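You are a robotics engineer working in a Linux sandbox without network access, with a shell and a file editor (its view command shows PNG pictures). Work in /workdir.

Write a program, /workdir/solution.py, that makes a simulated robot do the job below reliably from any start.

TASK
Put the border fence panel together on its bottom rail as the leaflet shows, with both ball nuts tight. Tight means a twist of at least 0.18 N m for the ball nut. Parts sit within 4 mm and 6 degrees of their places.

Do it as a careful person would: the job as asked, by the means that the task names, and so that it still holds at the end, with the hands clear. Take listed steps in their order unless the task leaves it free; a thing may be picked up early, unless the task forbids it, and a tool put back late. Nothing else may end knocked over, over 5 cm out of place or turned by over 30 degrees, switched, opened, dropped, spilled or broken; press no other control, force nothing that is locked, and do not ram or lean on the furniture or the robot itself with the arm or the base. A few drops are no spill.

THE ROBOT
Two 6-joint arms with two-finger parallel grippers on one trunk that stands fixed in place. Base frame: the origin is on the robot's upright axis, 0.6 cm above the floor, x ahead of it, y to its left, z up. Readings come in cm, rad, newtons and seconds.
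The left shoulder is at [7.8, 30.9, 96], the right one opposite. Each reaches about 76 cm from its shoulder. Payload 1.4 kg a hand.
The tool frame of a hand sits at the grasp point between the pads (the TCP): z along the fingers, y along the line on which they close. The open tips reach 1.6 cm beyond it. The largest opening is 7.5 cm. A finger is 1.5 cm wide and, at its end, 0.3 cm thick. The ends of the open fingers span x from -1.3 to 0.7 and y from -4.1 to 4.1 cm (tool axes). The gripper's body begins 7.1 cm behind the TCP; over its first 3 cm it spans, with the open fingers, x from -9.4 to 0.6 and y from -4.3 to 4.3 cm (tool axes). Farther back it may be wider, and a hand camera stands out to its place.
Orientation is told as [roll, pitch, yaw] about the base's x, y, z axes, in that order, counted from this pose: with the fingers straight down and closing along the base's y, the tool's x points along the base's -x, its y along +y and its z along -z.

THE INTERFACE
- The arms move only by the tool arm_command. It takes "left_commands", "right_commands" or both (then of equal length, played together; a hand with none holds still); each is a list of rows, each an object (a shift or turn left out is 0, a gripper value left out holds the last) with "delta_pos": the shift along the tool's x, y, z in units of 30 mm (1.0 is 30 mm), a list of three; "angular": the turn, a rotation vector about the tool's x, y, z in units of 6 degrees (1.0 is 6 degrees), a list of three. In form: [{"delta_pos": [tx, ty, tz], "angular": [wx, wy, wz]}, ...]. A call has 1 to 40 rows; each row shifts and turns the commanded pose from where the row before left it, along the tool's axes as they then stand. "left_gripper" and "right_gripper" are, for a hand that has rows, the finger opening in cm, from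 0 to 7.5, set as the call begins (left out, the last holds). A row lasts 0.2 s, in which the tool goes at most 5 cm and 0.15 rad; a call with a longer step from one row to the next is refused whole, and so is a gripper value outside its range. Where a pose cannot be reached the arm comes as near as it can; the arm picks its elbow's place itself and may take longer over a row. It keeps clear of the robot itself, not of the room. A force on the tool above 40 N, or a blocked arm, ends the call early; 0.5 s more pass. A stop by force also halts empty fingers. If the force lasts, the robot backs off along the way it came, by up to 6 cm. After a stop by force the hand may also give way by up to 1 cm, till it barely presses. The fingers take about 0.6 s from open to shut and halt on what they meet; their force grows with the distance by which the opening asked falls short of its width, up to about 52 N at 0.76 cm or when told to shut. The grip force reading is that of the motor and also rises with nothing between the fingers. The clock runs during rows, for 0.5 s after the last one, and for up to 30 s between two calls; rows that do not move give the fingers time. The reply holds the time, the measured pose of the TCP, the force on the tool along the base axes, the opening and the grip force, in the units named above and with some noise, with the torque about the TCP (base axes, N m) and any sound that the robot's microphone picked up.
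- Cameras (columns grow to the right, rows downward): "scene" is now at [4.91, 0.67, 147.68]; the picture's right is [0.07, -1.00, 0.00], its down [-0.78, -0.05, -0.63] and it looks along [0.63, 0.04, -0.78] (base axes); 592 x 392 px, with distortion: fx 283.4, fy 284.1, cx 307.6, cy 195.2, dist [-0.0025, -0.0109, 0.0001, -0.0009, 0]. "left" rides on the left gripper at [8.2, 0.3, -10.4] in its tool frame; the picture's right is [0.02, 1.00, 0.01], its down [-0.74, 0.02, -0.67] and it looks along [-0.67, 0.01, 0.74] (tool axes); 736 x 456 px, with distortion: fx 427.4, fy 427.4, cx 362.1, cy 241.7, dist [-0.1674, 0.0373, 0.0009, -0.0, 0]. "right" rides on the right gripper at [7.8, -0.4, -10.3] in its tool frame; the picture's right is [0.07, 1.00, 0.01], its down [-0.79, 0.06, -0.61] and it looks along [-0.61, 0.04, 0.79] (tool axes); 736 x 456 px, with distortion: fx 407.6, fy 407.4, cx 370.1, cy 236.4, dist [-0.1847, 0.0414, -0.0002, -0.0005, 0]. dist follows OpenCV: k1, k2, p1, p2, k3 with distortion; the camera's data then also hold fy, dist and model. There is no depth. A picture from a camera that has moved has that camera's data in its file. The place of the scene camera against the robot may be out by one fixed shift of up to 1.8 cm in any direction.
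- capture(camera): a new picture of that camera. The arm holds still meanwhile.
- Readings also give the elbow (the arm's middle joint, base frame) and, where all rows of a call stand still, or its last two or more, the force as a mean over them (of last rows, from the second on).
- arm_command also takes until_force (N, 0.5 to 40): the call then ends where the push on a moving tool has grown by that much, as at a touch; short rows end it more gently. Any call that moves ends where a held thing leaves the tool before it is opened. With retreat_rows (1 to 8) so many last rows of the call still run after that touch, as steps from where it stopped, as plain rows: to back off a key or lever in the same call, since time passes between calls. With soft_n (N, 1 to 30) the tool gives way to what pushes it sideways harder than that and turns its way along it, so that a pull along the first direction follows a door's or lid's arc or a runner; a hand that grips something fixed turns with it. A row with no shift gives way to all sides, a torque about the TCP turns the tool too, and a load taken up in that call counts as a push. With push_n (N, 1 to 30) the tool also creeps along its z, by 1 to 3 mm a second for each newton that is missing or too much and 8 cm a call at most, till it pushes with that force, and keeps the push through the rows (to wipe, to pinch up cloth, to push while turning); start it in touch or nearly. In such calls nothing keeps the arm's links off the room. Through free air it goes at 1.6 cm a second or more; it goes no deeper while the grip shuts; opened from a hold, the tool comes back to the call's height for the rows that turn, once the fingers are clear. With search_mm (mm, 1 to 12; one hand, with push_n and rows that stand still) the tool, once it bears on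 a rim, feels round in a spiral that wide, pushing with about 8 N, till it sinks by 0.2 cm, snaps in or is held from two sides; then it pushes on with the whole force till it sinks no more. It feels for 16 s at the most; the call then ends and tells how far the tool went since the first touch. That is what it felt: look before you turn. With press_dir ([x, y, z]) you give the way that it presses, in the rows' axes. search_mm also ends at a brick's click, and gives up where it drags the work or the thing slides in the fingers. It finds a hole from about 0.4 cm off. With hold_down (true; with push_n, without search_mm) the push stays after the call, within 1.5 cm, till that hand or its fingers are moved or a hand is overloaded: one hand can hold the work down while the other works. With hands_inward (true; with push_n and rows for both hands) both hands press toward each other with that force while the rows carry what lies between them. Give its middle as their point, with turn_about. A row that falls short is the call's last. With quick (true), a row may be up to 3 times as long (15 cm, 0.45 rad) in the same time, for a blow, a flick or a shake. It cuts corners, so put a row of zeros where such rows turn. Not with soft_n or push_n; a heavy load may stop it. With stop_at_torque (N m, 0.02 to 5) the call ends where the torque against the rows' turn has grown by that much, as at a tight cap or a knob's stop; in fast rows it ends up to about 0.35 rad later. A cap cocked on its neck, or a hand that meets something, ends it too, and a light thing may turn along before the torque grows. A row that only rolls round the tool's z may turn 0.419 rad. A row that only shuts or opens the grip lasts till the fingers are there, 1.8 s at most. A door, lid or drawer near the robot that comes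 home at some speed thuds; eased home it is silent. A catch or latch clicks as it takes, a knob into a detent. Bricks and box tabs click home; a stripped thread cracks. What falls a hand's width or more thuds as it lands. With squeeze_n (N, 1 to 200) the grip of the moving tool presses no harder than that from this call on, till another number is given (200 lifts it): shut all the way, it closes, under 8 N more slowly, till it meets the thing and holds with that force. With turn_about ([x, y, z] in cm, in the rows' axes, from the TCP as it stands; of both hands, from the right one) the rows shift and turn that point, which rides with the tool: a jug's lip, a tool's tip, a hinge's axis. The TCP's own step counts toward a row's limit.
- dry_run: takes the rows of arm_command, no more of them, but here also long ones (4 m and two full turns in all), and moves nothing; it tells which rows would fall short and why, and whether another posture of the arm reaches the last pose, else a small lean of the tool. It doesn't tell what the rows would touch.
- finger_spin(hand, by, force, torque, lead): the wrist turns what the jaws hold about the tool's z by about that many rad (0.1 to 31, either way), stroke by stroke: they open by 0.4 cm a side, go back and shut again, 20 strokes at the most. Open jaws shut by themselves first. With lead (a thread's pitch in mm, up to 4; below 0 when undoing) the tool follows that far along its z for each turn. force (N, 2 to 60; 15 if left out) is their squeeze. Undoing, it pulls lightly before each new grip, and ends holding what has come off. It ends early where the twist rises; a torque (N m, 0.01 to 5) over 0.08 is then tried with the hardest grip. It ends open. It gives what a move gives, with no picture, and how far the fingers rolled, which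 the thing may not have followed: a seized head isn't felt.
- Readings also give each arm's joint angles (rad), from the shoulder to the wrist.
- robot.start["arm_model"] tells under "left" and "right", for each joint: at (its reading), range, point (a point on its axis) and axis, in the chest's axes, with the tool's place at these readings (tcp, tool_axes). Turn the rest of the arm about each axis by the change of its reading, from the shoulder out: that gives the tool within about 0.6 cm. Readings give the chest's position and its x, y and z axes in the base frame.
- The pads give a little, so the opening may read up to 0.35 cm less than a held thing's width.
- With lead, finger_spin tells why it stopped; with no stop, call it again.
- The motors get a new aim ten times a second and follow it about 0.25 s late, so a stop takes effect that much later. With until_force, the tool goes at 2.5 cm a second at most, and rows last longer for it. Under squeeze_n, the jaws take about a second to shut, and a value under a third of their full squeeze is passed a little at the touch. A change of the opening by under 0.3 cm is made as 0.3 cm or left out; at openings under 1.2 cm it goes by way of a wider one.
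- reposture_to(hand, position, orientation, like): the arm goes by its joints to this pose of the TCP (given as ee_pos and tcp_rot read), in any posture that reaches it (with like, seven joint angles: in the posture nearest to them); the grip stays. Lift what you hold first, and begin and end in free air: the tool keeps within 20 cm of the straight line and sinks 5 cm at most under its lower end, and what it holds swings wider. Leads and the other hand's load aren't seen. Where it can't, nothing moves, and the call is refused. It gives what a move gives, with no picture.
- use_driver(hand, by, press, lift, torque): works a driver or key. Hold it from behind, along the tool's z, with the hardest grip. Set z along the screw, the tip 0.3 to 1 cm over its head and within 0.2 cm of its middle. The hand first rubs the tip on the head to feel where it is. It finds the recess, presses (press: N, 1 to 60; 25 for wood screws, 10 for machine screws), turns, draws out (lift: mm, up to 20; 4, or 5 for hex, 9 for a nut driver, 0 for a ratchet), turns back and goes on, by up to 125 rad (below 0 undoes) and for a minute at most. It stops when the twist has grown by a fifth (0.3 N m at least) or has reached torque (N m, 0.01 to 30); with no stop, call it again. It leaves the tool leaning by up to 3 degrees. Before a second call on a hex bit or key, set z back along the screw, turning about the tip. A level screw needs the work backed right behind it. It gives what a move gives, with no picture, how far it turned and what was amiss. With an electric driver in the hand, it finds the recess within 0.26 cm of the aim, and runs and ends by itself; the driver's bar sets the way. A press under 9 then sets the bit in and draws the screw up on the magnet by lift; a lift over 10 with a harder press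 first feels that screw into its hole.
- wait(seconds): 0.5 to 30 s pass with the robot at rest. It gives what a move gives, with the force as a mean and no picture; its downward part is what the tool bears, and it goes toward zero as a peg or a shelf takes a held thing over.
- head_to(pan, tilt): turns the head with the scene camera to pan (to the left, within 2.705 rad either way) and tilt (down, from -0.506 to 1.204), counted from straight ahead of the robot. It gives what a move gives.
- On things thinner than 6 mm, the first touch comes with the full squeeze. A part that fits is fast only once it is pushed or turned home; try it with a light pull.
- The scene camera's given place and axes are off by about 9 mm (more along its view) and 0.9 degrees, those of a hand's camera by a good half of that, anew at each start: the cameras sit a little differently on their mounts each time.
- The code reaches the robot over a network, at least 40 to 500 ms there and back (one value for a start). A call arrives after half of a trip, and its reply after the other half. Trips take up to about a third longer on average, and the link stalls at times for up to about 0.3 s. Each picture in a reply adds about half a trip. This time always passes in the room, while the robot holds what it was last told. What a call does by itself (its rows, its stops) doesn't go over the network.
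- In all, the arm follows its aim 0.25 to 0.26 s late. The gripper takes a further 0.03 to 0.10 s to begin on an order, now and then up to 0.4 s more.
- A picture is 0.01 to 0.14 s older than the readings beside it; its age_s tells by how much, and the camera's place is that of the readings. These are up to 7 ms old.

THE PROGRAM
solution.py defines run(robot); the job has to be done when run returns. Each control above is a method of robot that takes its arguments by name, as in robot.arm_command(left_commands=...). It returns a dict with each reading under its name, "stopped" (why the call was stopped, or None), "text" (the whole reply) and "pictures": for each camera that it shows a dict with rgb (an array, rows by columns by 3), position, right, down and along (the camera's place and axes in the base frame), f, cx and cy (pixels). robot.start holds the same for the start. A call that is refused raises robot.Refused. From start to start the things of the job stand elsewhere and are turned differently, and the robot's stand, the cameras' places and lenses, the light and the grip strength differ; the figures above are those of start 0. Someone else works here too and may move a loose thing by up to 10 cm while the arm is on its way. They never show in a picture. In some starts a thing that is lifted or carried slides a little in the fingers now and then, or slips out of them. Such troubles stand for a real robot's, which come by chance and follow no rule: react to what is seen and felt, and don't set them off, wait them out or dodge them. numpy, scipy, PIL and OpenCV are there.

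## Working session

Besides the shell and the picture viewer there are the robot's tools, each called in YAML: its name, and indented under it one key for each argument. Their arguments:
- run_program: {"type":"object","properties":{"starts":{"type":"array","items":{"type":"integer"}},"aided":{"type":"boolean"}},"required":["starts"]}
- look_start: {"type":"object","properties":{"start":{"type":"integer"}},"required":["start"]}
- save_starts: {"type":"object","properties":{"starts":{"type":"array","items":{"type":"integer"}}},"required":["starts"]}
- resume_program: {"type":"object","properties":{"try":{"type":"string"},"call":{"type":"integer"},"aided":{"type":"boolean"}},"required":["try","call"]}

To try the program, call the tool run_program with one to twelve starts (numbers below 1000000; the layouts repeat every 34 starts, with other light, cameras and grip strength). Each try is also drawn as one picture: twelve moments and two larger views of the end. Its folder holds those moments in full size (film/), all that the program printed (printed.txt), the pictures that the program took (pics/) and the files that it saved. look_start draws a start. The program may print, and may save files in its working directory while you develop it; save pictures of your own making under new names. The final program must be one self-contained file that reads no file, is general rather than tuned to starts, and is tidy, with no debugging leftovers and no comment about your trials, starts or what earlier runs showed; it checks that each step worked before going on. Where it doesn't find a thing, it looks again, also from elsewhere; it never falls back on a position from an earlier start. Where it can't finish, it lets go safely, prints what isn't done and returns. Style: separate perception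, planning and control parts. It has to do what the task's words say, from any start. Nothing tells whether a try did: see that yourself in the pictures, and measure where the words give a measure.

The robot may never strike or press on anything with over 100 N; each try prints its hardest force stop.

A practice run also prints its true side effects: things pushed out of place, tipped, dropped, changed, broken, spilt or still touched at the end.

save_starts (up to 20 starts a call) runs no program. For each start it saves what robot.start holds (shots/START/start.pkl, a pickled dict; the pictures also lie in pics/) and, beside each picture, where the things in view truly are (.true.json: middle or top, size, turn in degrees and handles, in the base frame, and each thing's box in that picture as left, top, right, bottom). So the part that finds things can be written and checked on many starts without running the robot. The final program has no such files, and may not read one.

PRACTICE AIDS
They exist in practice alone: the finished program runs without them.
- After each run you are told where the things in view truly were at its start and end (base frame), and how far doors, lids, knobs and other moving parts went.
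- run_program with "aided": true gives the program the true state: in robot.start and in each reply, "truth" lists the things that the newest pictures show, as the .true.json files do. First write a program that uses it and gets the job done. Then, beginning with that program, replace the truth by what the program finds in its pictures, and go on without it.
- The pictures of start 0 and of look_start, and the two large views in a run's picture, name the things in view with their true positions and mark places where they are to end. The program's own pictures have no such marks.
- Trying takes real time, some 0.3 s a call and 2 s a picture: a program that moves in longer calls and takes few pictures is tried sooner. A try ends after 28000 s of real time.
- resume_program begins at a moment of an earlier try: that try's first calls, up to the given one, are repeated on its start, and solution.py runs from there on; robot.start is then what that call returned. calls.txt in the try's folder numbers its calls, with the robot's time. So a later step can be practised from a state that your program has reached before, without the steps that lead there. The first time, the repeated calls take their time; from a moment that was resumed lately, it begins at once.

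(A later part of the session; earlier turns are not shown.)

run_program:
  starts: [317,351,385,419,453,487,300,301]
  aided: true

```text
start 317: the program ran to its end; ended at 1684 s after 650 calls; force stops 0; side effects: none; picture: runs/069_start317/film.png
truly, at the start (base frame, cm): bottom rail middle [53.3, -0.6, 74.8], turned -89.0 degrees; picket shoe middle [52.3, 20.7, 74.8], turned -146.0 degrees; plain picket middle [54.2, 36.8, 83.1], turned 115.0 degrees; bud finial middle [54.5, -49.3, 76.8], turned 9.0 degrees; picket shoe middle [39.4, 25.4, 74.8], turned 52.0 degrees; twisted picket middle [56.9, 32.8, 84.0], turned -174.0 degrees; bud finial middle [31.3, -32.9, 75.9], turned 24.0 degrees; picket shoe middle [46.8, 39.9, 74.8], turned 39.0 degrees; twisted picket middle [54.7, 27.2, 84.0], turned 110.0 degrees; bud finial middle [47.9, -38.1, 76.8], turned 55.0 degrees; picket shoe middle [77.7, 32.3, 73.9], turned -47.0 degrees; plain picket middle [57.4, 21.9, 83.1], turned -94.0 degrees; bud finial middle [56.7, -20.9, 75.9], turned 119.0 degrees; end post middle [48.0, 33.4, 82.4], turned 93.0 degrees; end post middle [48.3, 25.9, 82.4], turned -178.0 degrees; punched top rail middle [50.6, -28.2, 75.5], turned 177.0 degrees
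truly, at the end (base frame, cm): bottom rail middle [53.3, -0.6, 74.8], turned -89.0 degrees; picket shoe middle [53.4, -3.2, 77.3], turned -179.0 degrees; plain picket middle [53.5, -8.4, 83.4], turned -179.0 degrees; bud finial middle [54.5, -49.3, 76.8], turned 9.0 degrees; picket shoe middle [53.1, 7.3, 77.3], turned 91.0 degrees; twisted picket middle [53.4, -3.2, 84.3], turned 91.0 degrees; bud finial middle [31.3, -32.9, 75.9], turned 24.0 degrees; picket shoe middle [53.2, 2.0, 77.3], turned 92.0 degrees; twisted picket middle [53.3, 2.0, 84.3], turned -89.0 degrees; bud finial middle [47.9, -38.1, 76.8], turned 55.0 degrees; picket shoe middle [53.5, -8.4, 77.3], turned 1.0 degrees; plain picket middle [53.1, 7.3, 83.4], turned -89.0 degrees; bud finial middle [56.7, -20.9, 75.9], turned 119.0 degrees; end post middle [53.7, -13.6, 82.7], turned 91.0 degrees; end post middle [53.0, 12.6, 82.7], turned -179.0 degrees; punched top rail middle [50.6, -28.2, 75.5], turned 177.0 degrees
Setback: the picket shoe is not in the fingers.
Setback: the fingers do not get round the picket shoe.
Setback: the twisted picket is not in the fingers.
Setback: the twisted picket is not in the fingers.

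start 351: the program ran to its end; ended at 1252 s after 581 calls; force stops 0; side effects: none; picture: runs/069_start351/film.png
truly, at the start (base frame, cm): bottom rail middle [53.3, -0.5, 74.8], turned -88.0 degrees; picket shoe middle [52.3, 20.7, 74.8], turned -146.0 degrees; plain picket middle [54.1, 36.8, 83.1], turned 115.0 degrees; bud finial middle [54.5, -49.3, 76.8], turned 9.0 degrees; picket shoe middle [39.4, 25.4, 74.8], turned 52.0 degrees; twisted picket middle [56.9, 32.8, 84.0], turned -174.0 degrees; bud finial middle [31.3, -32.9, 75.9], turned 24.0 degrees; picket shoe middle [46.8, 39.9, 74.8], turned 39.0 degrees; twisted picket middle [54.7, 27.2, 84.0], turned 110.0 degrees; bud finial middle [47.9, -38.1, 76.8], turned 55.0 degrees; picket shoe middle [77.7, 32.4, 73.9], turned -47.0 degrees; plain picket middle [57.4, 21.9, 83.1], turned -93.0 degrees; bud finial middle [56.7, -20.9, 75.9], turned 119.0 degrees; end post middle [48.0, 33.4, 82.4], turned 93.0 degrees; end post middle [48.3, 25.9, 82.4], turned -178.0 degrees; punched top rail middle [50.6, -28.2, 75.5], turned 177.0 degrees
truly, at the end (base frame, cm): bottom rail middle [53.3, -0.5, 74.8], turned -88.0 degrees; picket shoe middle [53.4, -3.1, 77.3], turned -178.0 degrees; plain picket middle [53.5, -8.4, 83.4], turned -178.0 degrees; bud finial middle [54.5, -49.3, 76.8], turned 9.0 degrees; picket shoe middle [53.1, 7.3, 77.3], turned 93.0 degrees; twisted picket middle [53.4, -3.2, 84.3], turned -178.0 degrees; bud finial middle [31.3, -32.9, 75.9], turned 24.0 degrees; picket shoe middle [53.2, 2.1, 77.3], turned 92.0 degrees; twisted picket middle [53.3, 2.1, 84.3], turned -88.0 degrees; bud finial middle [47.9, -38.1, 76.8], turned 55.0 degrees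; picket shoe middle [53.5, -8.4, 77.3], turned 1.0 degrees; plain picket middle [53.1, 7.3, 83.4], turned -88.0 degrees; bud finial middle [56.7, -20.9, 75.9], turned 119.0 degrees; end post middle [53.7, -13.6, 82.7], turned -88.0 degrees; end post middle [53.0, 12.6, 82.7], turned -179.0 degrees; punched top rail middle [50.6, -28.2, 75.5], turned 177.0 degrees
Setback: the fingers do not get round the plain picket.

start 385: the program ran to its end; ended at 1257 s after 512 calls; force stops 0; side effects: none; picture: runs/069_start385/film.png
truly, at the start (base frame, cm): bottom rail middle [53.3, -0.5, 74.8], turned -88.0 degrees; picket shoe middle [52.3, 20.7, 74.8], turned -146.0 degrees; plain picket middle [54.1, 36.8, 83.1], turned 115.0 degrees; bud finial middle [54.5, -49.3, 76.8], turned 9.0 degrees; picket shoe middle [39.4, 25.4, 74.8], turned 52.0 degrees; twisted picket middle [56.9, 32.8, 84.0], turned -174.0 degrees; bud finial middle [31.3, -32.9, 75.9], turned 24.0 degrees; picket shoe middle [46.8, 39.9, 74.8], turned 39.0 degrees; twisted picket middle [54.7, 27.2, 84.0], turned 110.0 degrees; bud finial middle [47.9, -38.1, 76.8], turned 55.0 degrees; picket shoe middle [77.7, 32.4, 73.9], turned -47.0 degrees; plain picket middle [57.4, 21.9, 83.1], turned -93.0 degrees; bud finial middle [56.7, -20.9, 75.9], turned 119.0 degrees; end post middle [48.0, 33.4, 82.4], turned 93.0 degrees; end post middle [48.3, 25.9, 82.4], turned -178.0 degrees; punched top rail middle [50.6, -28.2, 75.5], turned 177.0 degrees
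truly, at the end (base frame, cm): 
Setback: the twisted picket is not to be seen where it was.

start 419: the program ran to its end; ended at 1329 s after 554 calls; force stops 0; side effects: none; picture: runs/069_start419/film.png
truly, at the start (base frame, cm): bottom rail middle [53.3, -0.6, 74.8], turned -89.0 degrees; picket shoe middle [52.3, 20.7, 74.8], turned -146.0 degrees; plain picket middle [54.2, 36.8, 83.1], turned 115.0 degrees; bud finial middle [54.5, -49.3, 76.8], turned 9.0 degrees; picket shoe middle [39.4, 25.4, 74.8], turned 52.0 degrees; twisted picket middle [56.9, 32.8, 84.0], turned -174.0 degrees; bud finial middle [31.3, -32.9, 75.9], turned 24.0 degrees; picket shoe middle [46.8, 39.9, 74.8], turned 39.0 degrees; twisted picket middle [54.7, 27.2, 84.0], turned 110.0 degrees; bud finial middle [47.9, -38.1, 76.8], turned 55.0 degrees; picket shoe middle [77.7, 32.3, 73.9], turned -47.0 degrees; plain picket middle [57.4, 21.9, 83.1], turned -94.0 degrees; bud finial middle [56.7, -20.9, 75.9], turned 119.0 degrees; end post middle [48.0, 33.4, 82.4], turned 93.0 degrees; end post middle [48.3, 25.9, 82.4], turned -178.0 degrees; punched top rail middle [50.6, -28.2, 75.5], turned 177.0 degrees
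truly, at the end (base frame, cm): 
Setback: the end post does not sit right.

start 453: the program ran to its end; ended at 4925 s after 1386 calls; force stops 0; side effects: fence picket0 on the floor; picture: runs/069_start453/film.png
truly, at the start (base frame, cm): bottom rail middle [53.3, -0.6, 74.8], turned -89.0 degrees; picket shoe middle [52.3, 20.7, 74.8], turned -146.0 degrees; plain picket middle [54.2, 36.8, 83.1], turned 115.0 degrees; bud finial middle [54.5, -49.3, 76.8], turned 9.0 degrees; picket shoe middle [39.4, 25.4, 74.8], turned 52.0 degrees; twisted picket middle [56.9, 32.8, 84.0], turned -174.0 degrees; bud finial middle [31.3, -32.9, 75.9], turned 24.0 degrees; picket shoe middle [46.8, 39.9, 74.8], turned 39.0 degrees; twisted picket middle [54.7, 27.2, 84.0], turned 110.0 degrees; bud finial middle [47.9, -38.1, 76.8], turned 55.0 degrees; picket shoe middle [77.7, 32.3, 73.9], turned -47.0 degrees; plain picket middle [57.4, 21.9, 83.1], turned -94.0 degrees; bud finial middle [56.7, -20.9, 75.9], turned 119.0 degrees; end post middle [48.0, 33.4, 82.4], turned 93.0 degrees; end post middle [48.3, 25.9, 82.4], turned -178.0 degrees; punched top rail middle [50.6, -28.2, 75.5], turned 177.0 degrees
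truly, at the end (base frame, cm): bottom rail middle [53.3, -0.6, 74.8], turned -89.0 degrees; picket shoe middle [53.4, -3.2, 77.3], turned -178.0 degrees; bud finial middle [54.5, -49.3, 76.8], turned 9.0 degrees; picket shoe middle [53.1, 7.3, 77.3], turned 92.0 degrees; twisted picket middle [53.4, -3.2, 84.3], turned -178.0 degrees; bud finial middle [31.3, -32.9, 75.9], turned 24.0 degrees; picket shoe middle [53.3, 2.1, 77.3], turned 91.0 degrees; twisted picket middle [53.2, 2.1, 84.3], turned 91.0 degrees; bud finial middle [47.9, -38.1, 76.8], turned 55.0 degrees; picket shoe middle [53.4, -8.4, 77.3], turned 92.0 degrees; plain picket middle [53.1, 7.3, 83.4], turned -88.0 degrees; bud finial middle [56.7, -20.9, 75.9], turned 119.0 degrees; end post middle [53.7, -13.6, 82.7], turned 91.0 degrees; end post middle [53.0, 12.6, 82.7], turned -179.0 degrees; punched top rail middle [48.9, -32.3, 75.1], turned 135.0 degrees; ball nut middle [52.4, -40.1, 75.3], turned 162.0 degrees
Setback: the plain picket is not where it was put.
Setback: the plain picket is not to be seen where it was.
Setback: the plain picket is not in the fingers.
Setback: a fitted part has left its place.
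Setback: the plain picket is not where it was put.
Setback: the picket shoe is not to be seen where it was.
Setback: the picket shoe is not to be seen where it was.
Fitting the twisted picket ahead of its turn, as what is due cannot be got at yet.
Fitting the end post ahead of its turn, as what is due cannot be got at yet.
Setback: the picket shoe is not to be seen where it was.
Setback: the picket shoe points another way.
Fitting the end post ahead of its turn, as what is due cannot be got at yet.

start 487: the program ran to its end; ended at 1332 s after 573 calls; force stops 0; side effects: none; picture: runs/069_start487/film.png
truly, at the start (base frame, cm): bottom rail middle [53.3, -0.6, 74.8], turned -89.0 degrees; picket shoe middle [52.3, 20.7, 74.8], turned -146.0 degrees; plain picket middle [54.2, 36.8, 83.1], turned 115.0 degrees; bud finial middle [54.5, -49.3, 76.8], turned 9.0 degrees; picket shoe middle [39.4, 25.4, 74.8], turned 52.0 degrees; twisted picket middle [56.9, 32.8, 84.0], turned -174.0 degrees; bud finial middle [31.3, -32.9, 75.9], turned 24.0 degrees; picket shoe middle [46.8, 39.9, 74.8], turned 39.0 degrees; twisted picket middle [54.7, 27.2, 84.0], turned 110.0 degrees; bud finial middle [47.9, -38.1, 76.8], turned 55.0 degrees; picket shoe middle [77.7, 32.3, 73.9], turned -47.0 degrees; plain picket middle [57.4, 21.9, 83.1], turned -94.0 degrees; bud finial middle [56.7, -20.9, 75.9], turned 119.0 degrees; end post middle [48.0, 33.4, 82.4], turned 93.0 degrees; end post middle [48.3, 25.9, 82.4], turned -178.0 degrees; punched top rail middle [50.6, -28.2, 75.5], turned 177.0 degrees
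truly, at the end (base frame, cm): bottom rail middle [53.3, -0.6, 74.8], turned -89.0 degrees; picket shoe middle [53.4, -3.2, 77.3], turned -178.0 degrees; plain picket middle [53.5, -8.4, 83.4], turned -89.0 degrees; bud finial middle [54.5, -49.3, 76.8], turned 9.0 degrees; picket shoe middle [53.1, 7.3, 77.3], turned 92.0 degrees; twisted picket middle [53.4, -3.2, 84.3], turned -178.0 degrees; bud finial middle [31.3, -32.9, 75.9], turned 24.0 degrees; picket shoe middle [53.2, 2.1, 77.3], turned 1.0 degrees; twisted picket middle [53.3, 2.1, 84.3], turned -179.0 degrees; bud finial middle [47.9, -38.1, 76.8], turned 55.0 degrees; picket shoe middle [53.5, -8.4, 77.3], turned 1.0 degrees; plain picket middle [53.1, 7.3, 83.4], turned -88.0 degrees; bud finial middle [56.7, -20.9, 75.9], turned 119.0 degrees; end post middle [53.0, 12.6, 82.7], turned 91.0 degrees; end post middle [53.7, -13.7, 82.7], turned 91.0 degrees; punched top rail middle [50.6, -28.2, 75.5], turned 177.0 degrees
Setback: the picket shoe is not to be seen where it was.

start 300: the program ran to its end; ended at 887 s after 399 calls; force stops 0; side effects: none; picture: runs/069_start300/film.png
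truly, at the start (base frame, cm): bottom rail middle [51.7, 1.0, 75.4], turned -63.0 degrees; picket shoe middle [36.8, 23.5, 75.4], turned 106.0 degrees; plain picket middle [47.1, 43.6, 84.5], turned 110.0 degrees; bud finial middle [66.7, -44.7, 77.5], turned 64.0 degrees; picket shoe middle [36.3, 40.5, 75.4], turned 77.0 degrees; twisted picket middle [49.1, 38.0, 85.5], turned -166.0 degrees; bud finial middle [46.2, -43.1, 77.5], turned -132.0 degrees; picket shoe middle [59.7, 18.6, 74.5], turned 2.0 degrees; twisted picket middle [51.1, 32.4, 85.5], turned -157.0 degrees; bud finial middle [57.5, -30.7, 77.5], turned 49.0 degrees; picket shoe middle [40.6, 55.3, 74.5], turned -135.0 degrees; plain picket middle [53.1, 26.8, 84.5], turned 113.0 degrees; bud finial middle [44.2, -38.5, 77.5], turned -98.0 degrees; end post middle [39.6, 35.7, 83.7], turned -159.0 degrees; end post middle [42.3, 28.0, 83.7], turned -163.0 degrees; punched top rail middle [54.4, -25.3, 76.0], turned 1.0 degrees
truly, at the end (base frame, cm): bottom rail middle [51.7, 1.0, 75.4], turned -63.0 degrees; picket shoe middle [53.0, -1.5, 78.1], turned 28.0 degrees; plain picket middle [47.7, 8.7, 84.8], turned 27.0 degrees; bud finial middle [66.7, -44.7, 77.5], turned 64.0 degrees; picket shoe middle [55.7, -6.6, 78.1], turned 117.0 degrees; twisted picket middle [50.4, 3.6, 85.8], turned 117.0 degrees; bud finial middle [46.2, -43.1, 77.5], turned -132.0 degrees; picket shoe middle [50.4, 3.6, 78.1], turned -62.0 degrees; twisted picket middle [53.0, -1.5, 85.8], turned 117.0 degrees; bud finial middle [57.5, -30.7, 77.5], turned 49.0 degrees; picket shoe middle [47.7, 8.6, 78.1], turned 117.0 degrees; plain picket middle [55.7, -6.6, 84.8], turned 117.0 degrees; bud finial middle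 [44.2, -38.5, 77.5], turned -98.0 degrees; end post middle [45.1, 13.8, 84.0], turned 117.0 degrees; end post middle [58.3, -11.7, 84.0], turned -153.0 degrees; punched top rail middle [54.4, -25.3, 76.0], turned 1.0 degrees

start 301: the program ran to its end; ended at 861 s after 428 calls; force stops 0; side effects: none; picture: runs/069_start301/film.png
truly, at the start (base frame, cm): bottom rail middle [45.5, -9.8, 76.2], turned -91.0 degrees; picket shoe middle [35.2, 20.5, 76.1], turned 2.0 degrees; plain picket middle [53.7, 33.5, 85.2], turned -88.0 degrees; bud finial middle [34.2, -14.3, 77.4], turned 43.0 degrees; picket shoe middle [66.3, 23.8, 75.2], turned -144.0 degrees; twisted picket middle [53.2, 27.6, 86.3], turned 86.0 degrees; bud finial middle [31.4, -23.4, 77.4], turned 77.0 degrees; picket shoe middle [29.8, 30.0, 76.1], turned -25.0 degrees; twisted picket middle [52.8, 21.7, 86.3], turned 80.0 degrees; bud finial middle [42.2, -44.1, 78.3], turned 142.0 degrees; picket shoe middle [42.0, 44.1, 75.2], turned -69.0 degrees; plain picket middle [52.3, 15.7, 85.2], turned -8.0 degrees; bud finial middle [49.6, -58.4, 78.3], turned 56.0 degrees; end post middle [43.6, 29.4, 84.5], turned 86.0 degrees; end post middle [43.0, 21.3, 84.5], turned -6.0 degrees; punched top rail middle [43.1, -35.3, 76.9], turned -8.0 degrees
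truly, at the end (base frame, cm): bottom rail middle [45.5, -9.8, 76.2], turned -91.0 degrees; picket shoe middle [45.5, -6.9, 78.9], turned -90.0 degrees; plain picket middle [45.5, -1.2, 85.6], turned -91.0 degrees; bud finial middle [34.2, -14.3, 77.4], turned 43.0 degrees; picket shoe middle [45.3, -18.4, 78.9], turned 179.0 degrees; twisted picket middle [45.5, -7.0, 86.6], turned 89.0 degrees; bud finial middle [31.4, -23.4, 77.4], turned 77.0 degrees; picket shoe middle [45.4, -12.7, 78.9], turned -90.0 degrees; twisted picket middle [45.4, -12.7, 86.6], turned 89.0 degrees; bud finial middle [42.2, -44.1, 78.3], turned 142.0 degrees; picket shoe middle [45.6, -1.2, 78.9], turned -91.0 degrees; plain picket middle [45.4, -18.4, 85.6], turned -91.0 degrees; bud finial middle [49.6, -58.4, 78.3], turned 56.0 degrees; end post middle [45.6, 4.5, 84.8], turned 89.0 degrees; end post middle [45.3, -24.2, 84.8], turned 90.0 degrees; punched top rail middle [43.1, -35.3, 76.9], turned -8.0 degrees
```

```bash
cd /workdir/dev; ./S 069
```

```text
069_start300 sh sh sh sh DRAG@183 pl tw tw pl5 po po2 t=873 1425s
069_start301 sh sh sh po_ sh pl pl3 tw tw3 po po_ po t=849 1359s
069_start317 [63] k 0.939/0.938 worst 0.5; +nut[ 53. -39.] 79; +nut[ 37. -16.] 79
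  LEFT@75 <77 picket shoe is not in fingers> sh sh sh po_ tw_ tw_ pl_ DRAG@282 <292 fingers do not get round picket shoe> DRAG@293 sh!!! pl3 LEFT@395 <396 twisted picket is not in fingers> tw(y0 t180) LEFT@465 <466 twisted picket is not in fingers> pl_ pl tw po po t=1668 2930s
069_start351 [67] k 0.940/0.938 worst 0.5; +nut[ 53. -39.] 79; +nut[ 37. -16.] 79
  sh sh! sh po_ tw_ pl_ DRAG@248 sh pl tw3 tw(y0 t180) <425 fingers do not get round plain picket> pl_! pl4 po po_ po t=1241 2362s
069_start385 [62] k 0.939/0.938 worst 0.5; +nut[ 53. -39.] 79; +nut[ 37. -16.] 79
  sh sh sh po_ tw_ pl_ po_ DRAG@256 sh pl! pl <366 twisted picket is not to be seen where it was> tw(y0 t180) tw4(y-1 t180) po po t=1242 2260s
069_start419 [73] k 0.937/0.938 worst 0.4; +nut[ 53. -40.] 79; +nut[ 37. -16.] 79
  sh sh sh po_ tw_ pl_ po_ DRAG@261 sh! pl pl3 tw tw4(y-0 t180) po2 <492 end post does not sit right> po po t=1316 2412s
069_start453 [61] k 0.937/0.938 worst 0.4; +nut[ 53. -39.] 79; +nut[ 37. -16.] 79
  sh sh sh po_ tw_ pl_ DRAG@225 sh pl pl_ None heard: thud@373 <378 plain picket is not where it was put> tw4 <497 plain picket is not to be seen where it was> <511 plain picket is not in fingers> <563 a fitted part has left its place> <580 plain picket is not where it was put> sh_ <689 picket shoe is not to be seen where it was> <699 picket shoe is not to be seen where it was> tw po sh_! <883 picket shoe is not to be seen where it was> <1033 picket shoe points another way> None heard: thud, thud@1035 sh_ sh_ sh_ sh po t=4918 7751s
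069_start487 [78] k 0.936/0.938 worst 0.6; +nut[ 53. -39.] 79; +nut[ 37. -16.] 79
  sh <111 picket shoe is not to be seen where it was> sh sh po_ tw_ pl_ po_ tw_ DRAG@293 sh pl3 pl tw_ tw3(y-0 t180) tw_ tw po po t=1320 2503s
```

```bash
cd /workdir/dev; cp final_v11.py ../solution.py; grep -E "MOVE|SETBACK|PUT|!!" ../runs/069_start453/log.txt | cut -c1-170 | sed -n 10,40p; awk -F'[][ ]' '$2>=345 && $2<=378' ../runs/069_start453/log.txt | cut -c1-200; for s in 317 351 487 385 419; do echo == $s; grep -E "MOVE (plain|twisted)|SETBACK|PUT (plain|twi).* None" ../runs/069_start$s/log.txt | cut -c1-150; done
```

```text
[160 388] MOVE end post left [48.29 33.43 82.49] cost 1.0 hold [-0.   -0.19 12.54] tilt 28 open 3.5 [39.   64.   73.11]
[171 437] MOVE end post left [48.26 33.42 89.89] cost 1.0 hold [-0.   -0.08 12.53] tilt 28 open 3.0 [42.   60.   73.11]
[181 452] PUT end post None true [-64.64 -11.57   9.07] yaw 37 tilt 0 | believed [-64.84 -11.13   9.03] yaw 36.9 lean 0.1
[182 452] MOVE twisted picket left [57.25 32.71 84.07] cost 9.5 hold [-0.   -1.11 15.9 ] tilt 82 open 2.0 [32.66 41.07 73.87]
[193 499] MOVE twisted picket left [57.32 32.54 91.51] cost 8.9 hold [-0.   -1.15 15.97] tilt 82 open 2.3 [32.54 25.94 73.87]
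[202 516] PUT twisted picket None true [-39.31 -20.97   0.75] yaw -3 tilt 90 | believed [-39.61 -20.68   0.63] yaw -3.7 lean 89.2
[203 516] MOVE plain picket left [54.47 36.73 83.1 ] cost 9.6 hold [-0.   -1.09 14.05] tilt 44 open 2.0 [56.12 45.47 73.68]
[214 562] MOVE plain picket left [54.54 36.82 90.46] cost 8.9 hold [ 0.   -1.06 14.04] tilt 44 open 2.2 [55.98 46.64 73.68]
[224 580] PUT plain picket None true [-48.97  -6.08   0.64] yaw 6 tilt 90 | believed [-49.09  -5.53   0.48] yaw 9.9 lean 90.5
[225 580] MOVE SHOVE picket shoe left [77.93 32.2  73.93] cost 18.0 hold [-0.06  2.2   2.68] tilt 59 open 1.3 [69.97 36.39 73.14]
[240 623] MOVE picket shoe left [69.54 36.8  73.93] cost 3.3 hold [ 0.25 -0.81  1.84] tilt 46 open 4.4 8.4
[252 647] MOVE picket shoe left [69.64 37.12 77.17] cost 0.1 hold [ 0.04 -0.93  1.85] tilt 46 open 3.7 8.4
[269 675] PUT picket shoe (8.4, np.float64(0.11)) true [8.43 0.07 4.48] yaw 1 tilt 0 | believed [ 8.4  -0.03  4.47] yaw 0.9 lean 0.3
[270 675] MOVE plain picket left [57.59 21.88 83.24] cost 0.1 hold [ 0.   -0.22 15.78] tilt 34 open 2.7 -8.4
[285 701] MOVE plain picket left [57.61 21.72 90.84] cost 0.0 hold [-0.   -0.05 15.99] tilt 35 open 2.3 -8.4
[310 737] PUT plain picket (-8.4, np.float64(0.19)) true [-8.43 -0.07 10.99] yaw 1 tilt 0 | believed [-8.42 -0.08 11.01] yaw -0.5 lean 0.5
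[311 737] MOVE plain picket left [47.26 45.28 73.58] cost 0.8 hold [ 0.   -1.37  9.89] tilt 87 open 2.7 8.4
[322 762] MOVE plain picket left [47.25 45.26 81.02] cost 1.5 hold [-0.01 -1.31  9.62] tilt 89 open 2.3 [35.89 46.61 73.68]
[331 776] PUT plain picket None true [-49.96  -7.88   0.64] yaw -20 tilt 90 | believed [-50.08  -7.85   0.25] yaw -4.8 lean 91.7
[332 776] MOVE plain picket left [45.12 46.16 73.39] cost 0.6 hold [ 0.   -1.62  9.97] tilt 84 open 2.7 8.4
[349 801] MOVE plain picket left [45.56 46.23 81.12] cost 0.4 hold [-0.   -1.32 10.34] tilt 82 open 2.3 8.4
[373 848] !! arm_command None heard: thud
[378 856] SETBACK the plain picket is not where it was put
[420 1088] MOVE twisted picket left [54.89 27.21 84.03] cost 0.0 hold [ 0.26  0.   16.04] tilt 40 open 2.7 -2.8
[432 1126] MOVE twisted picket left [54.77 27.21 91.48] cost 0.0 hold [ 0.32  0.   15.94] tilt 41 open 2.3 -2.8
[450 1210] PUT twisted picket (-2.8, np.float64(0.24)) true [-2.88 -0.06 11.95] yaw 1 tilt 0 | believed [-2.79 -0.03 11.9 ] yaw -0.7 lean 0.4
[490 1504] MOVE plain picket right [53.44 -3.07 78.94] cost 1.9 hold [ 0.4   0.   17.08] tilt 85 open 2.7 8.4
[497 1519] SETBACK the plain picket is not to be seen where it was
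[498 1519] MOVE plain picket right [53.25 -3.14 79.09] cost 1.0 hold [ 0.39  0.   17.13] tilt 78 open 2.7 8.4
[511 1538] SETBACK the plain picket is not in the fingers
[541 1719] MOVE plain picket right [51.81  2.87 78.63] cost 2.5 hold [ 0.39 -0.   13.21] tilt 76 open 2.7 8.4
[346 798]    lift 1.8 [ 0.06 -0.13  1.79] [-1.4 -0.7 -3.4]
[347 800]    lift 7.4 [0.05 0.02 7.31] [-1.9 -0.8 -3.7]
[349 801] pic 82 left d0.16/0.28 bo:0.97/2 pl:0.96/5 ba:0.80/5 po:0.89/2 tw:0.91/1 po:1.00/0
[349 801] CHECKPOINT  real 1688s
[349 801] MOVE plain picket left [45.56 46.23 81.12] cost 0.4 hold [-0.   -1.32 10.34] tilt 82 open 2.3 8.4
[353 817] pic 83 left d0.00/0.18 pl:0.89/13
[356 823] pic 84 right d0.11/0.19 bo:0.97/1 sh:0.74/1 pl:0.96/61
[359 828] pic 85 right d0.03/0.15 bo:0.96/6 sh:0.97/6 pl:0.74/1 pu:0.84/10 fi:0.88/1 fi:0.96/2 nu:1.00/0
[362 832]    settle 3 0.50 [-0.   -0.14 -1.55] -> [0.01 0.03 0.  ] F [ 0.2 -0.7 -0.7]
[363 834]    depth [-0.03  0.16 -0.65] [ 2.6  19.99  7.49 -9.82 -9.85  1.08]
[365 836]    settle 2 0.56 [ 0.05 -0.13 -0.36] -> [-0.02 -0.03 -0.09] F [ 2.3 -3.  -1.5]
[366 838]    depth [-0.16 -0.2  -0.6 ] [ -0.2   21.2   -9.91 -13.14  -7.04  -2.56]
[372 845] pic 86 left d0.17/0.28 !bo:0.57/9 !pl:0.42/8 pl:1.00/6
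[373 848] !! arm_command None heard: thud
[375 849] pic 87 left d0.04/0.23 bo:0.93/0 !pl:0.21/4 !sh:0.55/5 !sh:0.56/1 pl:0.80/0 !sh:0.65/1 fi:1.00/1 !sh:0.18/2
[378 856] SETBACK the plain picket is not where it was put
[378 856] pic 88 right d0.07/0.21 bo:0.91/0 !sh:0.48/1 !sh:0.36/0 pl:0.78/2 !sh:0.44/0 nu:1.00/2 !sh:0.24/2
[378 856] CHECKPOINT  real 1759s
== 317
[77 229] SETBACK the picket shoe is not in the fingers
[209 545] MOVE twisted picket left [54.98 27.13 84.06] cost 9.7 hold [-0.   -1.1  16.25] tilt 64 open 2.0 [34.23 64.09 73.9 ]
[221 592] MOVE twisted picket left [54.94 27.24 91.59] cost 9.3 hold [-0.01 -1.06 16.11] tilt 65 open 2.3 [33.53 64.78 73.9 ]
[231 609] PUT twisted picket None true [-59.3  -17.53   0.75] yaw 13 tilt 90 | believed [-59.46 -17.11   0.63] yaw 12.8 lean 89.6
[232 609] MOVE twisted picket left [57.24 32.7  84.11] cost 9.8 hold [-0.   -1.11 15.91] tilt 82 open 2.0 [37.14 40.08 74.76]
[245 659] MOVE twisted picket left [57.16 32.78 91.27] cost 9.5 hold [-0.   -1.04 15.86] tilt 82 open 2.3 [37.92 41.02 74.75]
[255 678] PUT twisted picket None true [-31.51 -14.28   1.71] yaw 5 tilt 90 | believed [-31.53 -14.14   1.66] yaw 4.8 lean 90.3
[256 678] MOVE plain picket left [54.48 36.72 83.15] cost 10.1 hold [-0.   -1.09 18.01] tilt 44 open 2.0 [55.06 64.25 73.71]
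[271 733] MOVE plain picket left [54.58 36.75 90.5 ] cost 8.9 hold [ 0.   -0.94 18.05] tilt 44 open 2.2 [55.13 64.57 73.71]
[281 750] PUT plain picket None true [-70.21  -7.1    0.64] yaw -3 tilt 90 | believed [-70.27  -6.32   0.54] yaw -3.8 lean 89.9
[292 790] SETBACK the fingers do not get round the picket shoe
[349 893] MOVE plain picket left [57.67 21.85 83.18] cost 0.0 hold [-0.   -0.22 13.46] tilt 34 open 2.7 -8.4
[363 920] MOVE plain picket left [57.44 21.96 90.55] cost 0.0 hold [ 0.02 -0.28 13.33] tilt 34 open 2.3 -8.4
[383 949] MOVE twisted picket left [39.59 28.68 74.7 ] cost 0.4 hold [ 0.   -1.12 17.39] tilt 88 open 2.7 -2.8
[396 978] SETBACK the twisted picket is not in the fingers
[415 1111] MOVE twisted picket left [36.28 54.76 73.9 ] cost 0.7 hold [-0.   -1.17 15.78] tilt 89 open 2.7 -2.8
[431 1143] MOVE twisted picket left [36.91 52.73 81.33] cost 0.2 hold [-0.01 -1.1  18.1 ] tilt 88 open 2.3 -2.8
[450 1181] MOVE twisted picket left [39.09 28.65 74.42] cost 0.9 hold [-1.26  0.   17.42] tilt 87 open 2.7 2.8
[463 1208] MOVE twisted picket left [39.05 30.93 82.05] cost 0.4 hold [-1.2  -0.02 19.47] tilt 89 open 2.3 2.8
[466 1222] SETBACK the twisted picket is not in the fingers
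[489 1389] MOVE plain picket left [46.05 65.11 73.64] cost 1.8 hold [ 0.   -1.34 13.73] tilt 62 open 2.7 [52.69 59.18 73.71]
[499 1417] MOVE plain picket left [45.99 65.34 80.85] cost 1.6 hold [-0.01 -1.34 13.69] tilt 62 open 2.2 [33.67 64.13 73.71]
[508 1432] PUT plain picket None true [-59.66 -19.55   0.64] yaw 1 tilt 90 | believed [-60.35 -19.14   0.76] yaw 0.7 lean 87.5
[509 1432] MOVE plain picket left [34.27 55.59 73.87] cost 0.5 hold [-0.   -0.85 15.89] tilt 62 open 2.7 8.4
[521 1457] MOVE plain picket left [34.15 55.28 80.78] cost 0.2 hold [ 0.02 -1.25 15.69] tilt 60 open 2.3 8.4
[544 1492] MOVE twisted picket left [41.56 27.08 74.69] cost 3.6 hold [-1.14  0.   15.79] tilt 88 open 2.0 2.8
[561 1522] MOVE twisted picket left [41.37 30.54 81.88] cost 0.4 hold [-1.21 -0.   19.29] tilt 88 open 2.3 2.8
== 351
[202 480] MOVE twisted picket left [57.18 32.7  84.09] cost 9.5 hold [-0.   -1.11 15.92] tilt 82 open 2.0 [52.25 54.97 73.9 ]
[213 527] MOVE twisted picket left [57.38 32.7  91.8 ] cost 8.9 hold [ 0.02 -1.13 15.96] tilt 81 open 2.3 [49.53 49.31 73.9 ]
[223 544] PUT twisted picket None true [-61.81  -9.58   0.75] yaw 39 tilt 90 | believed [-61.82  -9.92   0.58] yaw 39.5 lean 90.3
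[224 544] MOVE plain picket left [54.45 36.7  83.16] cost 9.9 hold [-0.   -1.09 10.78] tilt 44 open 2.0 [61.85 43.69 73.7 ]
[237 591] MOVE plain picket left [54.49 36.72 90.14] cost 10.0 hold [ 0.01 -1.12 10.84] tilt 44 open 2.2 [68.08 43.95 73.71]
[247 607] PUT plain picket None true [-48.41   7.45   0.64] yaw -8 tilt 90 | believed [-48.62   8.29   0.12] yaw -6.9 lean 90.2
[301 741] MOVE plain picket left [57.61 21.82 83.2 ] cost 0.0 hold [ 0.   -0.22 13.46] tilt 34 open 2.7 -8.4
[313 765] MOVE plain picket left [57.58 21.83 90.19] cost 0.0 hold [-0.   -0.16 13.46] tilt 34 open 2.3 -8.4
[341 818] MOVE twisted picket left [47.53 18.55 74.89] cost 0.2 hold [ 0.36  0.   15.93] tilt 64 open 2.7 -2.8
[354 846] MOVE twisted picket left [47.5  18.69 82.03] cost 0.1 hold [ 0.36 -0.01 16.11] tilt 63 open 2.3 -2.8
[373 881] MOVE twisted picket left [42.84 57.12 73.78] cost 0.4 hold [-0.   -1.24 15.79] tilt 88 open 2.7 2.8
[389 909] MOVE twisted picket left [42.89 57.12 81.29] cost 0.4 hold [-0.01 -0.95 16.03] tilt 88 open 2.3 2.8
[410 947] MOVE plain picket left [60.15 45.01 73.23] cost 1.8 hold [ 0.04 -1.8  13.61] tilt 68 open 2.7 [46.09 52.19 73.72]
[425 983] SETBACK the fingers do not get round the plain picket
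[426 983] MOVE plain picket left [61.29 44.67 73.21] cost 2.3 hold [ 0.05 -1.72 13.94] tilt 50 open 2.7 [51.74 47.89 73.72]
[439 1008] MOVE plain picket left [60.95 43.79 80.61] cost 1.9 hold [ 0.02 -1.14 13.75] tilt 49 open 2.2 [55.85 50.32 73.73]
[451 1024] PUT plain picket None true [-60.51  -5.89   0.64] yaw -33 tilt 90 | believed [-59.29  -4.72  -0.21] yaw -32.1 lean 91.6
[452 1024] MOVE plain picket left [47.76 54.86 73.08] cost 0.8 hold [-0.01 -2.15 17.04] tilt 90 open 2.7 8.4
[465 1047] MOVE plain picket left [47.62 55.38 80.91] cost 0.5 hold [-0.04 -1.76 17.05] tilt 89 open 2.3 8.4
== 487
[111 304] SETBACK the picket shoe is not to be seen where it was
[201 546] MOVE twisted picket left [57.22 32.66 84.07] cost 9.8 hold [-0.   -1.11 15.89] tilt 82 open 2.0 [57.05 43.95 73.9 ]
[213 594] MOVE twisted picket left [57.29 32.6  91.48] cost 9.2 hold [ 0.   -1.14 15.85] tilt 82 open 2.3 [56.11 43.32 73.91]
[223 611] PUT twisted picket None true [-56.57  -1.57   0.75] yaw 30 tilt 90 | believed [-56.35  -1.11   0.82] yaw 29.9 lean 89.4
[224 611] MOVE plain picket left [54.47 36.67 83.16] cost 9.9 hold [-0.   -1.09 10.78] tilt 44 open 2.0 [55.13 64.66 73.71]
[235 656] MOVE plain picket left [54.51 36.57 90.57] cost 9.9 hold [-0.01 -1.07 10.91] tilt 44 open 2.2 [41.52 38.78 74.55]
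[244 671] PUT plain picket None true [-33.12 -15.1    1.49] yaw 39 tilt 90 | believed [-33.22 -14.79   1.51] yaw -17.3 lean 90.0
[270 746] MOVE twisted picket left [54.97 27.09 84.07] cost 10.2 hold [-0.   -0.89 16.53] tilt 44 open 2.0 [56.02 64.97 73.9 ]
[281 792] MOVE twisted picket left [55.   27.05 91.47] cost 9.5 hold [-0.01 -0.94 16.55] tilt 44 open 2.3 [56.06 64.45 73.9 ]
[292 810] PUT twisted picket None true [-68.93  -6.9    0.75] yaw 2 tilt 90 | believed [-68.96  -6.55   0.69] yaw 1.2 lean 90.3
[335 903] MOVE plain picket left [57.66 21.79 83.13] cost 0.0 hold [-0.   -0.22 13.45] tilt 34 open 2.7 -8.4
[350 930] MOVE plain picket left [57.64 21.73 90.4 ] cost 0.0 hold [-0.   -0.23 13.36] tilt 34 open 2.3 -8.4
[375 962] MOVE plain picket right [38.96 30.14 74.59] cost 0.2 hold [-0.   -1.04 14.03] tilt 44 open 2.7 8.4
[388 994] MOVE plain picket right [38.88 30.18 81.79] cost 0.2 hold [-0.   -0.99 14.  ] tilt 44 open 2.3 8.4
[403 1018] MOVE twisted picket left [45.89 63.78 73.86] cost 1.9 hold [-0.01 -1.09 16.81] tilt 118 open 2.7 [38.01 39.02 74.74]
[416 1044] MOVE twisted picket left [46.2  63.68 81.25] cost 1.3 hold [ 0.   -1.14 16.75] tilt 118 open 2.3 [37.55 38.97 74.74]
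[426 1062] PUT twisted picket None true [-31.84 -15.23   1.71] yaw 7 tilt 90 | believed [-32.09 -15.01   1.7 ] yaw 6.7 lean 90.0
[427 1062] MOVE twisted picket left [38.74 29.06 74.77] cost 0.6 hold [-0.   -1.08 15.89] tilt 82 open 2.7 -2.8
[438 1082] MOVE twisted picket left [39.02 28.98 82.2 ] cost 0.2 hold [ 0.01 -1.12 15.65] tilt 83 open 2.3 -2.8
[461 1122] MOVE twisted picket left [51.29 52.09 73.9 ] cost 3.2 hold [ 0.01 -1.14 18.54] tilt 110 open 2.7 [41.27 37.81 74.74]
[474 1150] MOVE twisted picket left [51.54 52.21 79.49] cost 1.3 hold [ 0.   -0.95 18.47] tilt 110 open 2.3 [37.24 18.32 74.74]
[484 1169] PUT twisted picket None true [-30.87 -14.29   1.71] yaw -16 tilt 90 | believed [-30.67 -14.18   0.97] yaw -16.2 lean 93.9
[485 1169] MOVE twisted picket left [39.56 27.8  74.08] cost 0.4 hold [-0.   -1.35 15.87] tilt 84 open 2.7 2.8
[497 1187] MOVE twisted picket left [39.92 28.04 82.1 ] cost 0.4 hold [ 0.02 -1.15 15.68] tilt 89 open 2.3 2.8
== 385
[182 488] MOVE twisted picket left [57.06 32.7  84.06] cost 9.5 hold [-0.   -1.11 15.89] tilt 82 open 2.0 [31.63 23.94 73.88]
[195 540] MOVE twisted picket left [56.87 32.63 89.09] cost 8.9 hold [ 0.   -0.94 18.16] tilt 82 open 2.3 [33.08 15.93 73.88]
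[205 560] PUT twisted picket None true [-31.24 -20.47   0.75] yaw -1 tilt 90 | believed [-31.2  -20.91   0.74] yaw -1.3 lean 90.1
[206 560] MOVE plain picket left [54.31 36.71 83.13] cost 9.5 hold [ 1.3  -0.   13.29] tilt 82 open 2.0 [48.26 43.15 73.69]
[217 611] MOVE plain picket left [54.08 36.62 86.49] cost 8.9 hold [ 1.36  0.   17.08] tilt 83 open 2.3 [31.61 50.62 73.69]
[231 634] PUT plain picket None true [-49.41  -8.95   1.07] yaw -25 tilt 87 | believed [-51.22 -13.28   0.37] yaw 6.2 lean 89.2
[291 772] MOVE plain picket left [57.46 21.82 83.19] cost 0.1 hold [ 0.   -0.22 15.79] tilt 34 open 2.7 -8.4
[304 797] MOVE plain picket left [57.52 21.78 90.35] cost 0.0 hold [-0.   -0.17 15.85] tilt 34 open 2.3 -8.4
[322 822] MOVE plain picket left [39.69 47.24 73.97] cost 0.5 hold [ 0.88 -0.   13.36] tilt 74 open 2.7 8.4
[332 848] MOVE plain picket left [39.42 47.04 81.33] cost 0.3 hold [ 0.67 -0.   13.26] tilt 73 open 2.3 8.4
[359 897] MOVE twisted picket left [54.78 27.11 84.06] cost 0.0 hold [ 0.26 -0.   16.04] tilt 40 open 2.7 -2.8
[366 914] SETBACK the twisted picket is not to be seen where it was
[377 973] MOVE twisted picket left [44.7  24.33 77.  ] cost 0.2 hold [-0.38 -0.   15.84] tilt 73 open 2.7 -2.8
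[389 998] MOVE twisted picket left [44.95 24.27 84.51] cost 0.2 hold [-0.13  0.   15.95] tilt 74 open 2.3 -2.8
[410 1035] MOVE twisted picket left [33.16 28.12 73.84] cost 1.7 hold [-0.   -1.14 18.95] tilt 88 open 2.0 2.8
[423 1060] MOVE twisted picket left [33.18 27.92 81.19] cost 0.3 hold [-0.   -1.07 18.95] tilt 88 open 2.3 2.8
== 419
[195 545] MOVE twisted picket left [56.83 32.55 84.08] cost 9.5 hold [-0.   -1.11 15.9 ] tilt 82 open 2.0 [32.76 33.07 73.87]
[206 594] MOVE twisted picket left [56.74 32.6  91.27] cost 8.9 hold [-0.01 -1.17 15.81] tilt 81 open 2.3 [32.8  15.93 73.87]
[216 613] PUT twisted picket None true [-28.85 -20.73   0.75] yaw -2 tilt 90 | believed [-29.05 -20.54   0.83] yaw -2.5 lean 90.4
[217 613] MOVE plain picket left [54.05 36.55 83.12] cost 9.5 hold [ 1.32 -0.   10.15] tilt 76 open 2.0 [31.93 46.1  73.68]
[227 663] MOVE plain picket left [53.93 36.54 90.46] cost 8.9 hold [ 1.43 -0.01 10.16] tilt 76 open 2.3 [32.96 47.31 73.68]
[237 680] PUT plain picket None true [-50.23 -10.97   0.64] yaw -9 tilt 90 | believed [-50.29 -10.35   0.35] yaw 32.7 lean 91.9
[316 864] MOVE plain picket left [57.28 21.69 83.13] cost 0.1 hold [-0.   -0.29 15.74] tilt 46 open 2.7 -8.4
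[329 888] MOVE plain picket left [57.59 21.61 90.62] cost 0.0 hold [ 0.   -0.33 15.79] tilt 45 open 2.3 -8.4
[347 914] MOVE plain picket left [42.23 46.1  73.49] cost 0.6 hold [ 1.63  0.01 13.25] tilt 84 open 2.7 8.4
[359 943] MOVE plain picket left [42.56 46.17 80.9 ] cost 0.5 hold [ 1.35 -0.02 13.19] tilt 84 open 2.3 8.4
[385 997] MOVE twisted picket left [54.54 26.98 84.05] cost 0.0 hold [ 0.26  0.   16.05] tilt 40 open 2.7 -2.8
[397 1020] MOVE twisted picket left [54.54 26.93 91.54] cost 0.0 hold [ 0.23 -0.   15.97] tilt 41 open 2.3 -2.8
[420 1057] MOVE twisted picket left [33.18 25.95 73.93] cost 0.5 hold [-0.   -1.   17.38] tilt 88 open 2.7 2.8
[436 1084] MOVE twisted picket left [33.35 25.97 81.26] cost 0.3 hold [-0.01 -0.99 17.38] tilt 88 open 2.3 2.8
[492 1206] SETBACK the end post does not sit right
```

```bash
cd /workdir/dev; cat sh2.py | head -20; python3 sh2.py 2 736 069_start453:83o 069_start453:84o 069_start453:85o 069_start453:86o; sed -n 20,150p src/30_belief.py
```

```text
# sh2.py cols width run:idx ... (raw pictures; idx+o for overlay)
import sys,cv2,glob,numpy as np
from sol import *
cols,wd=int(sys.argv[1]),int(sys.argv[2]);ims=[]
for a in sys.argv[3:]:
    r,i=a.split(':');o=i.endswith('o');i=int(i.strip('o'))
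    if o: im=cv2.imread(glob.glob('/workdir/runs/%s/p%03d_*'%(r,i))[0])
    else: im=cv2.imdecode(undump('/workdir/runs/%s/raw/%03d.pkl'%(r,i))['png'],1)[...,::-1]
    im=cv2.resize(np.ascontiguousarray(im),(wd,wd*456//736),interpolation=cv2.INTER_AREA);im=(255*(im/255)**.75).astype(np.uint8);cv2.putText(im,a,(3,14),0,.45,(0,255,255),1);ims.append(im)
while len(ims)%cols: ims.append(ims[0]*0)
cv2.imwrite('/workdir/tmp/a.png',np.vstack([np.hstack(ims[i:i+cols]) for i in range(0,len(ims),cols)]))
    yaw = 0.0015 + 0.005 * norm(sight) / shape.extent[0] ** 2
    floor = np.diag(np.square([0.012] * 3 + [0.0015, 0.0015, yaw, 0.002])) + 0.005 ** 2 * np.outer(sight, sight)
    return floor * (30 if shape.is_motley else 1)


class Frame:
    """An uncertain pose, in the world or riding on another frame."""

    def __init__(self, world, local, spread, parent=None):
        self.world, self.local, self.parent = world, local, parent
        self.slot = world.allot(self, spread)

    @property
    def pose(self):
        return self.local if self.parent is None else self.parent.pose @ self.local

    def sensitivity(self):
        """This frame's twist for a unit error of each unknown of the filter."""
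        if self.parent is None:
            rows = np.zeros((6, len(self.world.covariance)))
        else:
            rows = adjoint(inverse(self.local)) @ self.parent.sensitivity()
        rows[:, self.slot] += np.eye(6)
        return rows

    def correct(self, change):
        self.local = self.local @ from_twist(change)

    def loosen(self, spread, about=None):
        """Admits an unseen move, given as spreads in the axes of the world pose 'about'."""
        carry = np.eye(6) if about is None else adjoint(inverse(self.pose) @ about)
        self.world.covariance[self.slot, self.slot] += (carry * np.square(spread)) @ carry.T

    def ride_on(self, parent):
        place, rows = self.pose, self.sensitivity()
        self.parent, self.local = parent, place
        if parent is not None:
            self.local = inverse(parent.pose) @ place
            rows -= adjoint(inverse(self.local)) @ parent.sensitivity()
        change = np.eye(len(self.world.covariance))
        change[self.slot] = rows
        self.world.covariance = change @ self.world.covariance @ change.T


class Part(Frame):
    """A thing on the bench. It has a seat once it is fitted.

    A loose part is only a suspect till a hand has seen it, and is sure once seen from a second side.
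    The haunts of a held part are the poses that it came from and is bound for.
    """
    is_tight, clamped_at, misses = False, 0.0, 0

    def __init__(self, world, kind, place, parent):
        super().__init__(world, inverse(parent.pose) @ place, np.zeros(6), parent)
        self.kind, self.shape, self.seat, self.setbacks, self.haunts = kind, kind.shape, None, 0, []
        self.certainty, self.first_bearing = SURE if kind in FIXTURES else SUSPECT, None
        world.parts.append(self)

    def correct(self, change):
        """A nut's turn about its own axis cannot be seen, and is left as it is."""
        super().correct(np.r_[change[:5], 0] if self.kind is NUT else change)

    def note_sighting(self, camera):
        bearing = unit(camera.pose[:3, 3] - self.centre)
        if self.certainty == SUSPECT:
            self.certainty, self.first_bearing = SEEN, bearing
        elif self.certainty == SEEN and self.world.missing(self.kind) and bearing @ self.first_bearing < NEW_SIDE:
            self.certainty = SURE
            self.world.has_seen_pickets |= not self.world.missing(PLAIN, TWISTED)

    @property
    def size(self):
        return self.world.size_of(self.kind)

    @property
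    def centre(self):
        return self.point(*self.shape.centre)

    @property
    def is_held(self):
        return isinstance(self.parent, Arm)

    @property
    def is_loose(self):
        return self.kind in LOOSE_KINDS and not (self.seat or self.is_held)

    @property
    def is_locked(self):
        """Whether it is kept in its seat by a part fitted later, or by its own thread."""
        keepers = {SHOE: (PLAIN, TWISTED), TOP_RAIL: (NUT,), **dict.fromkeys(BARS, (TOP_RAIL,))}.get(self.kind, ())
        seats = [other.seat for other in self.world.of_kind(*keepers) if other.seat and self.seat]
        return self.is_tight or any(self.kind is not SHOE or seat.x == self.seat.x for seat in seats)

    def upset(self, far):
        """Admits that it may have slid in the fingers, or been pushed along the bench, by about so far.
        A small part may also turn in the fingers, or lean on the edge of a board."""
        is_small = self.kind in SMALL_KINDS
        if self.is_held:
            self.loosen(far * np.array([0.6, 0.03, 0.6, 0.03, 0.2, 0.03]), self.parent.pose)
            self.loosen([0, 0, 0, 0, 0, 0.25 * far * is_small])
        else:
            tipping = 0.25 * far * (is_small and self.is_loose and abs(self.world.inside_boards(self.centre)) < 2.5)
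            turning = min(2 * far / self.shape.extent[0], 0.3 if self.kind in FIXTURES else 0.5)
            self.loosen([far, far, 0.01 + tipping, 0.001 + tipping, 0.001 + tipping, turning], shift(*self.centre))

    def come_to_rest(self, place):
        """It has sunk to the height and the lean of this pose, and tipped on from there, about where it was."""
        middle = shift(*self.centre)
        offset = to_twist(inverse(middle) @ self.pose @ inverse(place) @ middle)
        resting = self.kind.settled(middle @ from_twist(offset * (1, 1, 0, 0, 0, 1)) @ inverse(middle) @ place, self.size)
        self.local = inverse(self.parent.pose) @ resting
        self.upset(0.3 * abs(offset[Z]) + abs(lean(resting) - lean(place)))

    def swap_ends(self):
        """Counts the other end of a picket, which looks the same, as its foot."""
        swap, change = shift(z=self.shape.extent[Z] * self.size) @ turn(Y, np.pi), np.eye(len(self.world.covariance))
        change[self.slot, self.slot] = adjoint(inverse(swap))
        self.local, self.world.covariance = self.local @ swap, change @ self.world.covariance @ change.T

    def point(self, x=0.0, y=0.0, z=0.0):
        return apply(self.pose, self.size * np.array([x, y, z]))

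    def shape_with(self, riders):
        if not riders:
            return self.shape
        whole = Shape(self.shape.is_motley)
        for part in (self, *riders):
            place = inverse(self.pose) @ part.pose
            whole.add(part.shape, pose(place[:3, :3], place[:3, 3] / self.size))
        return whole.finish()
```

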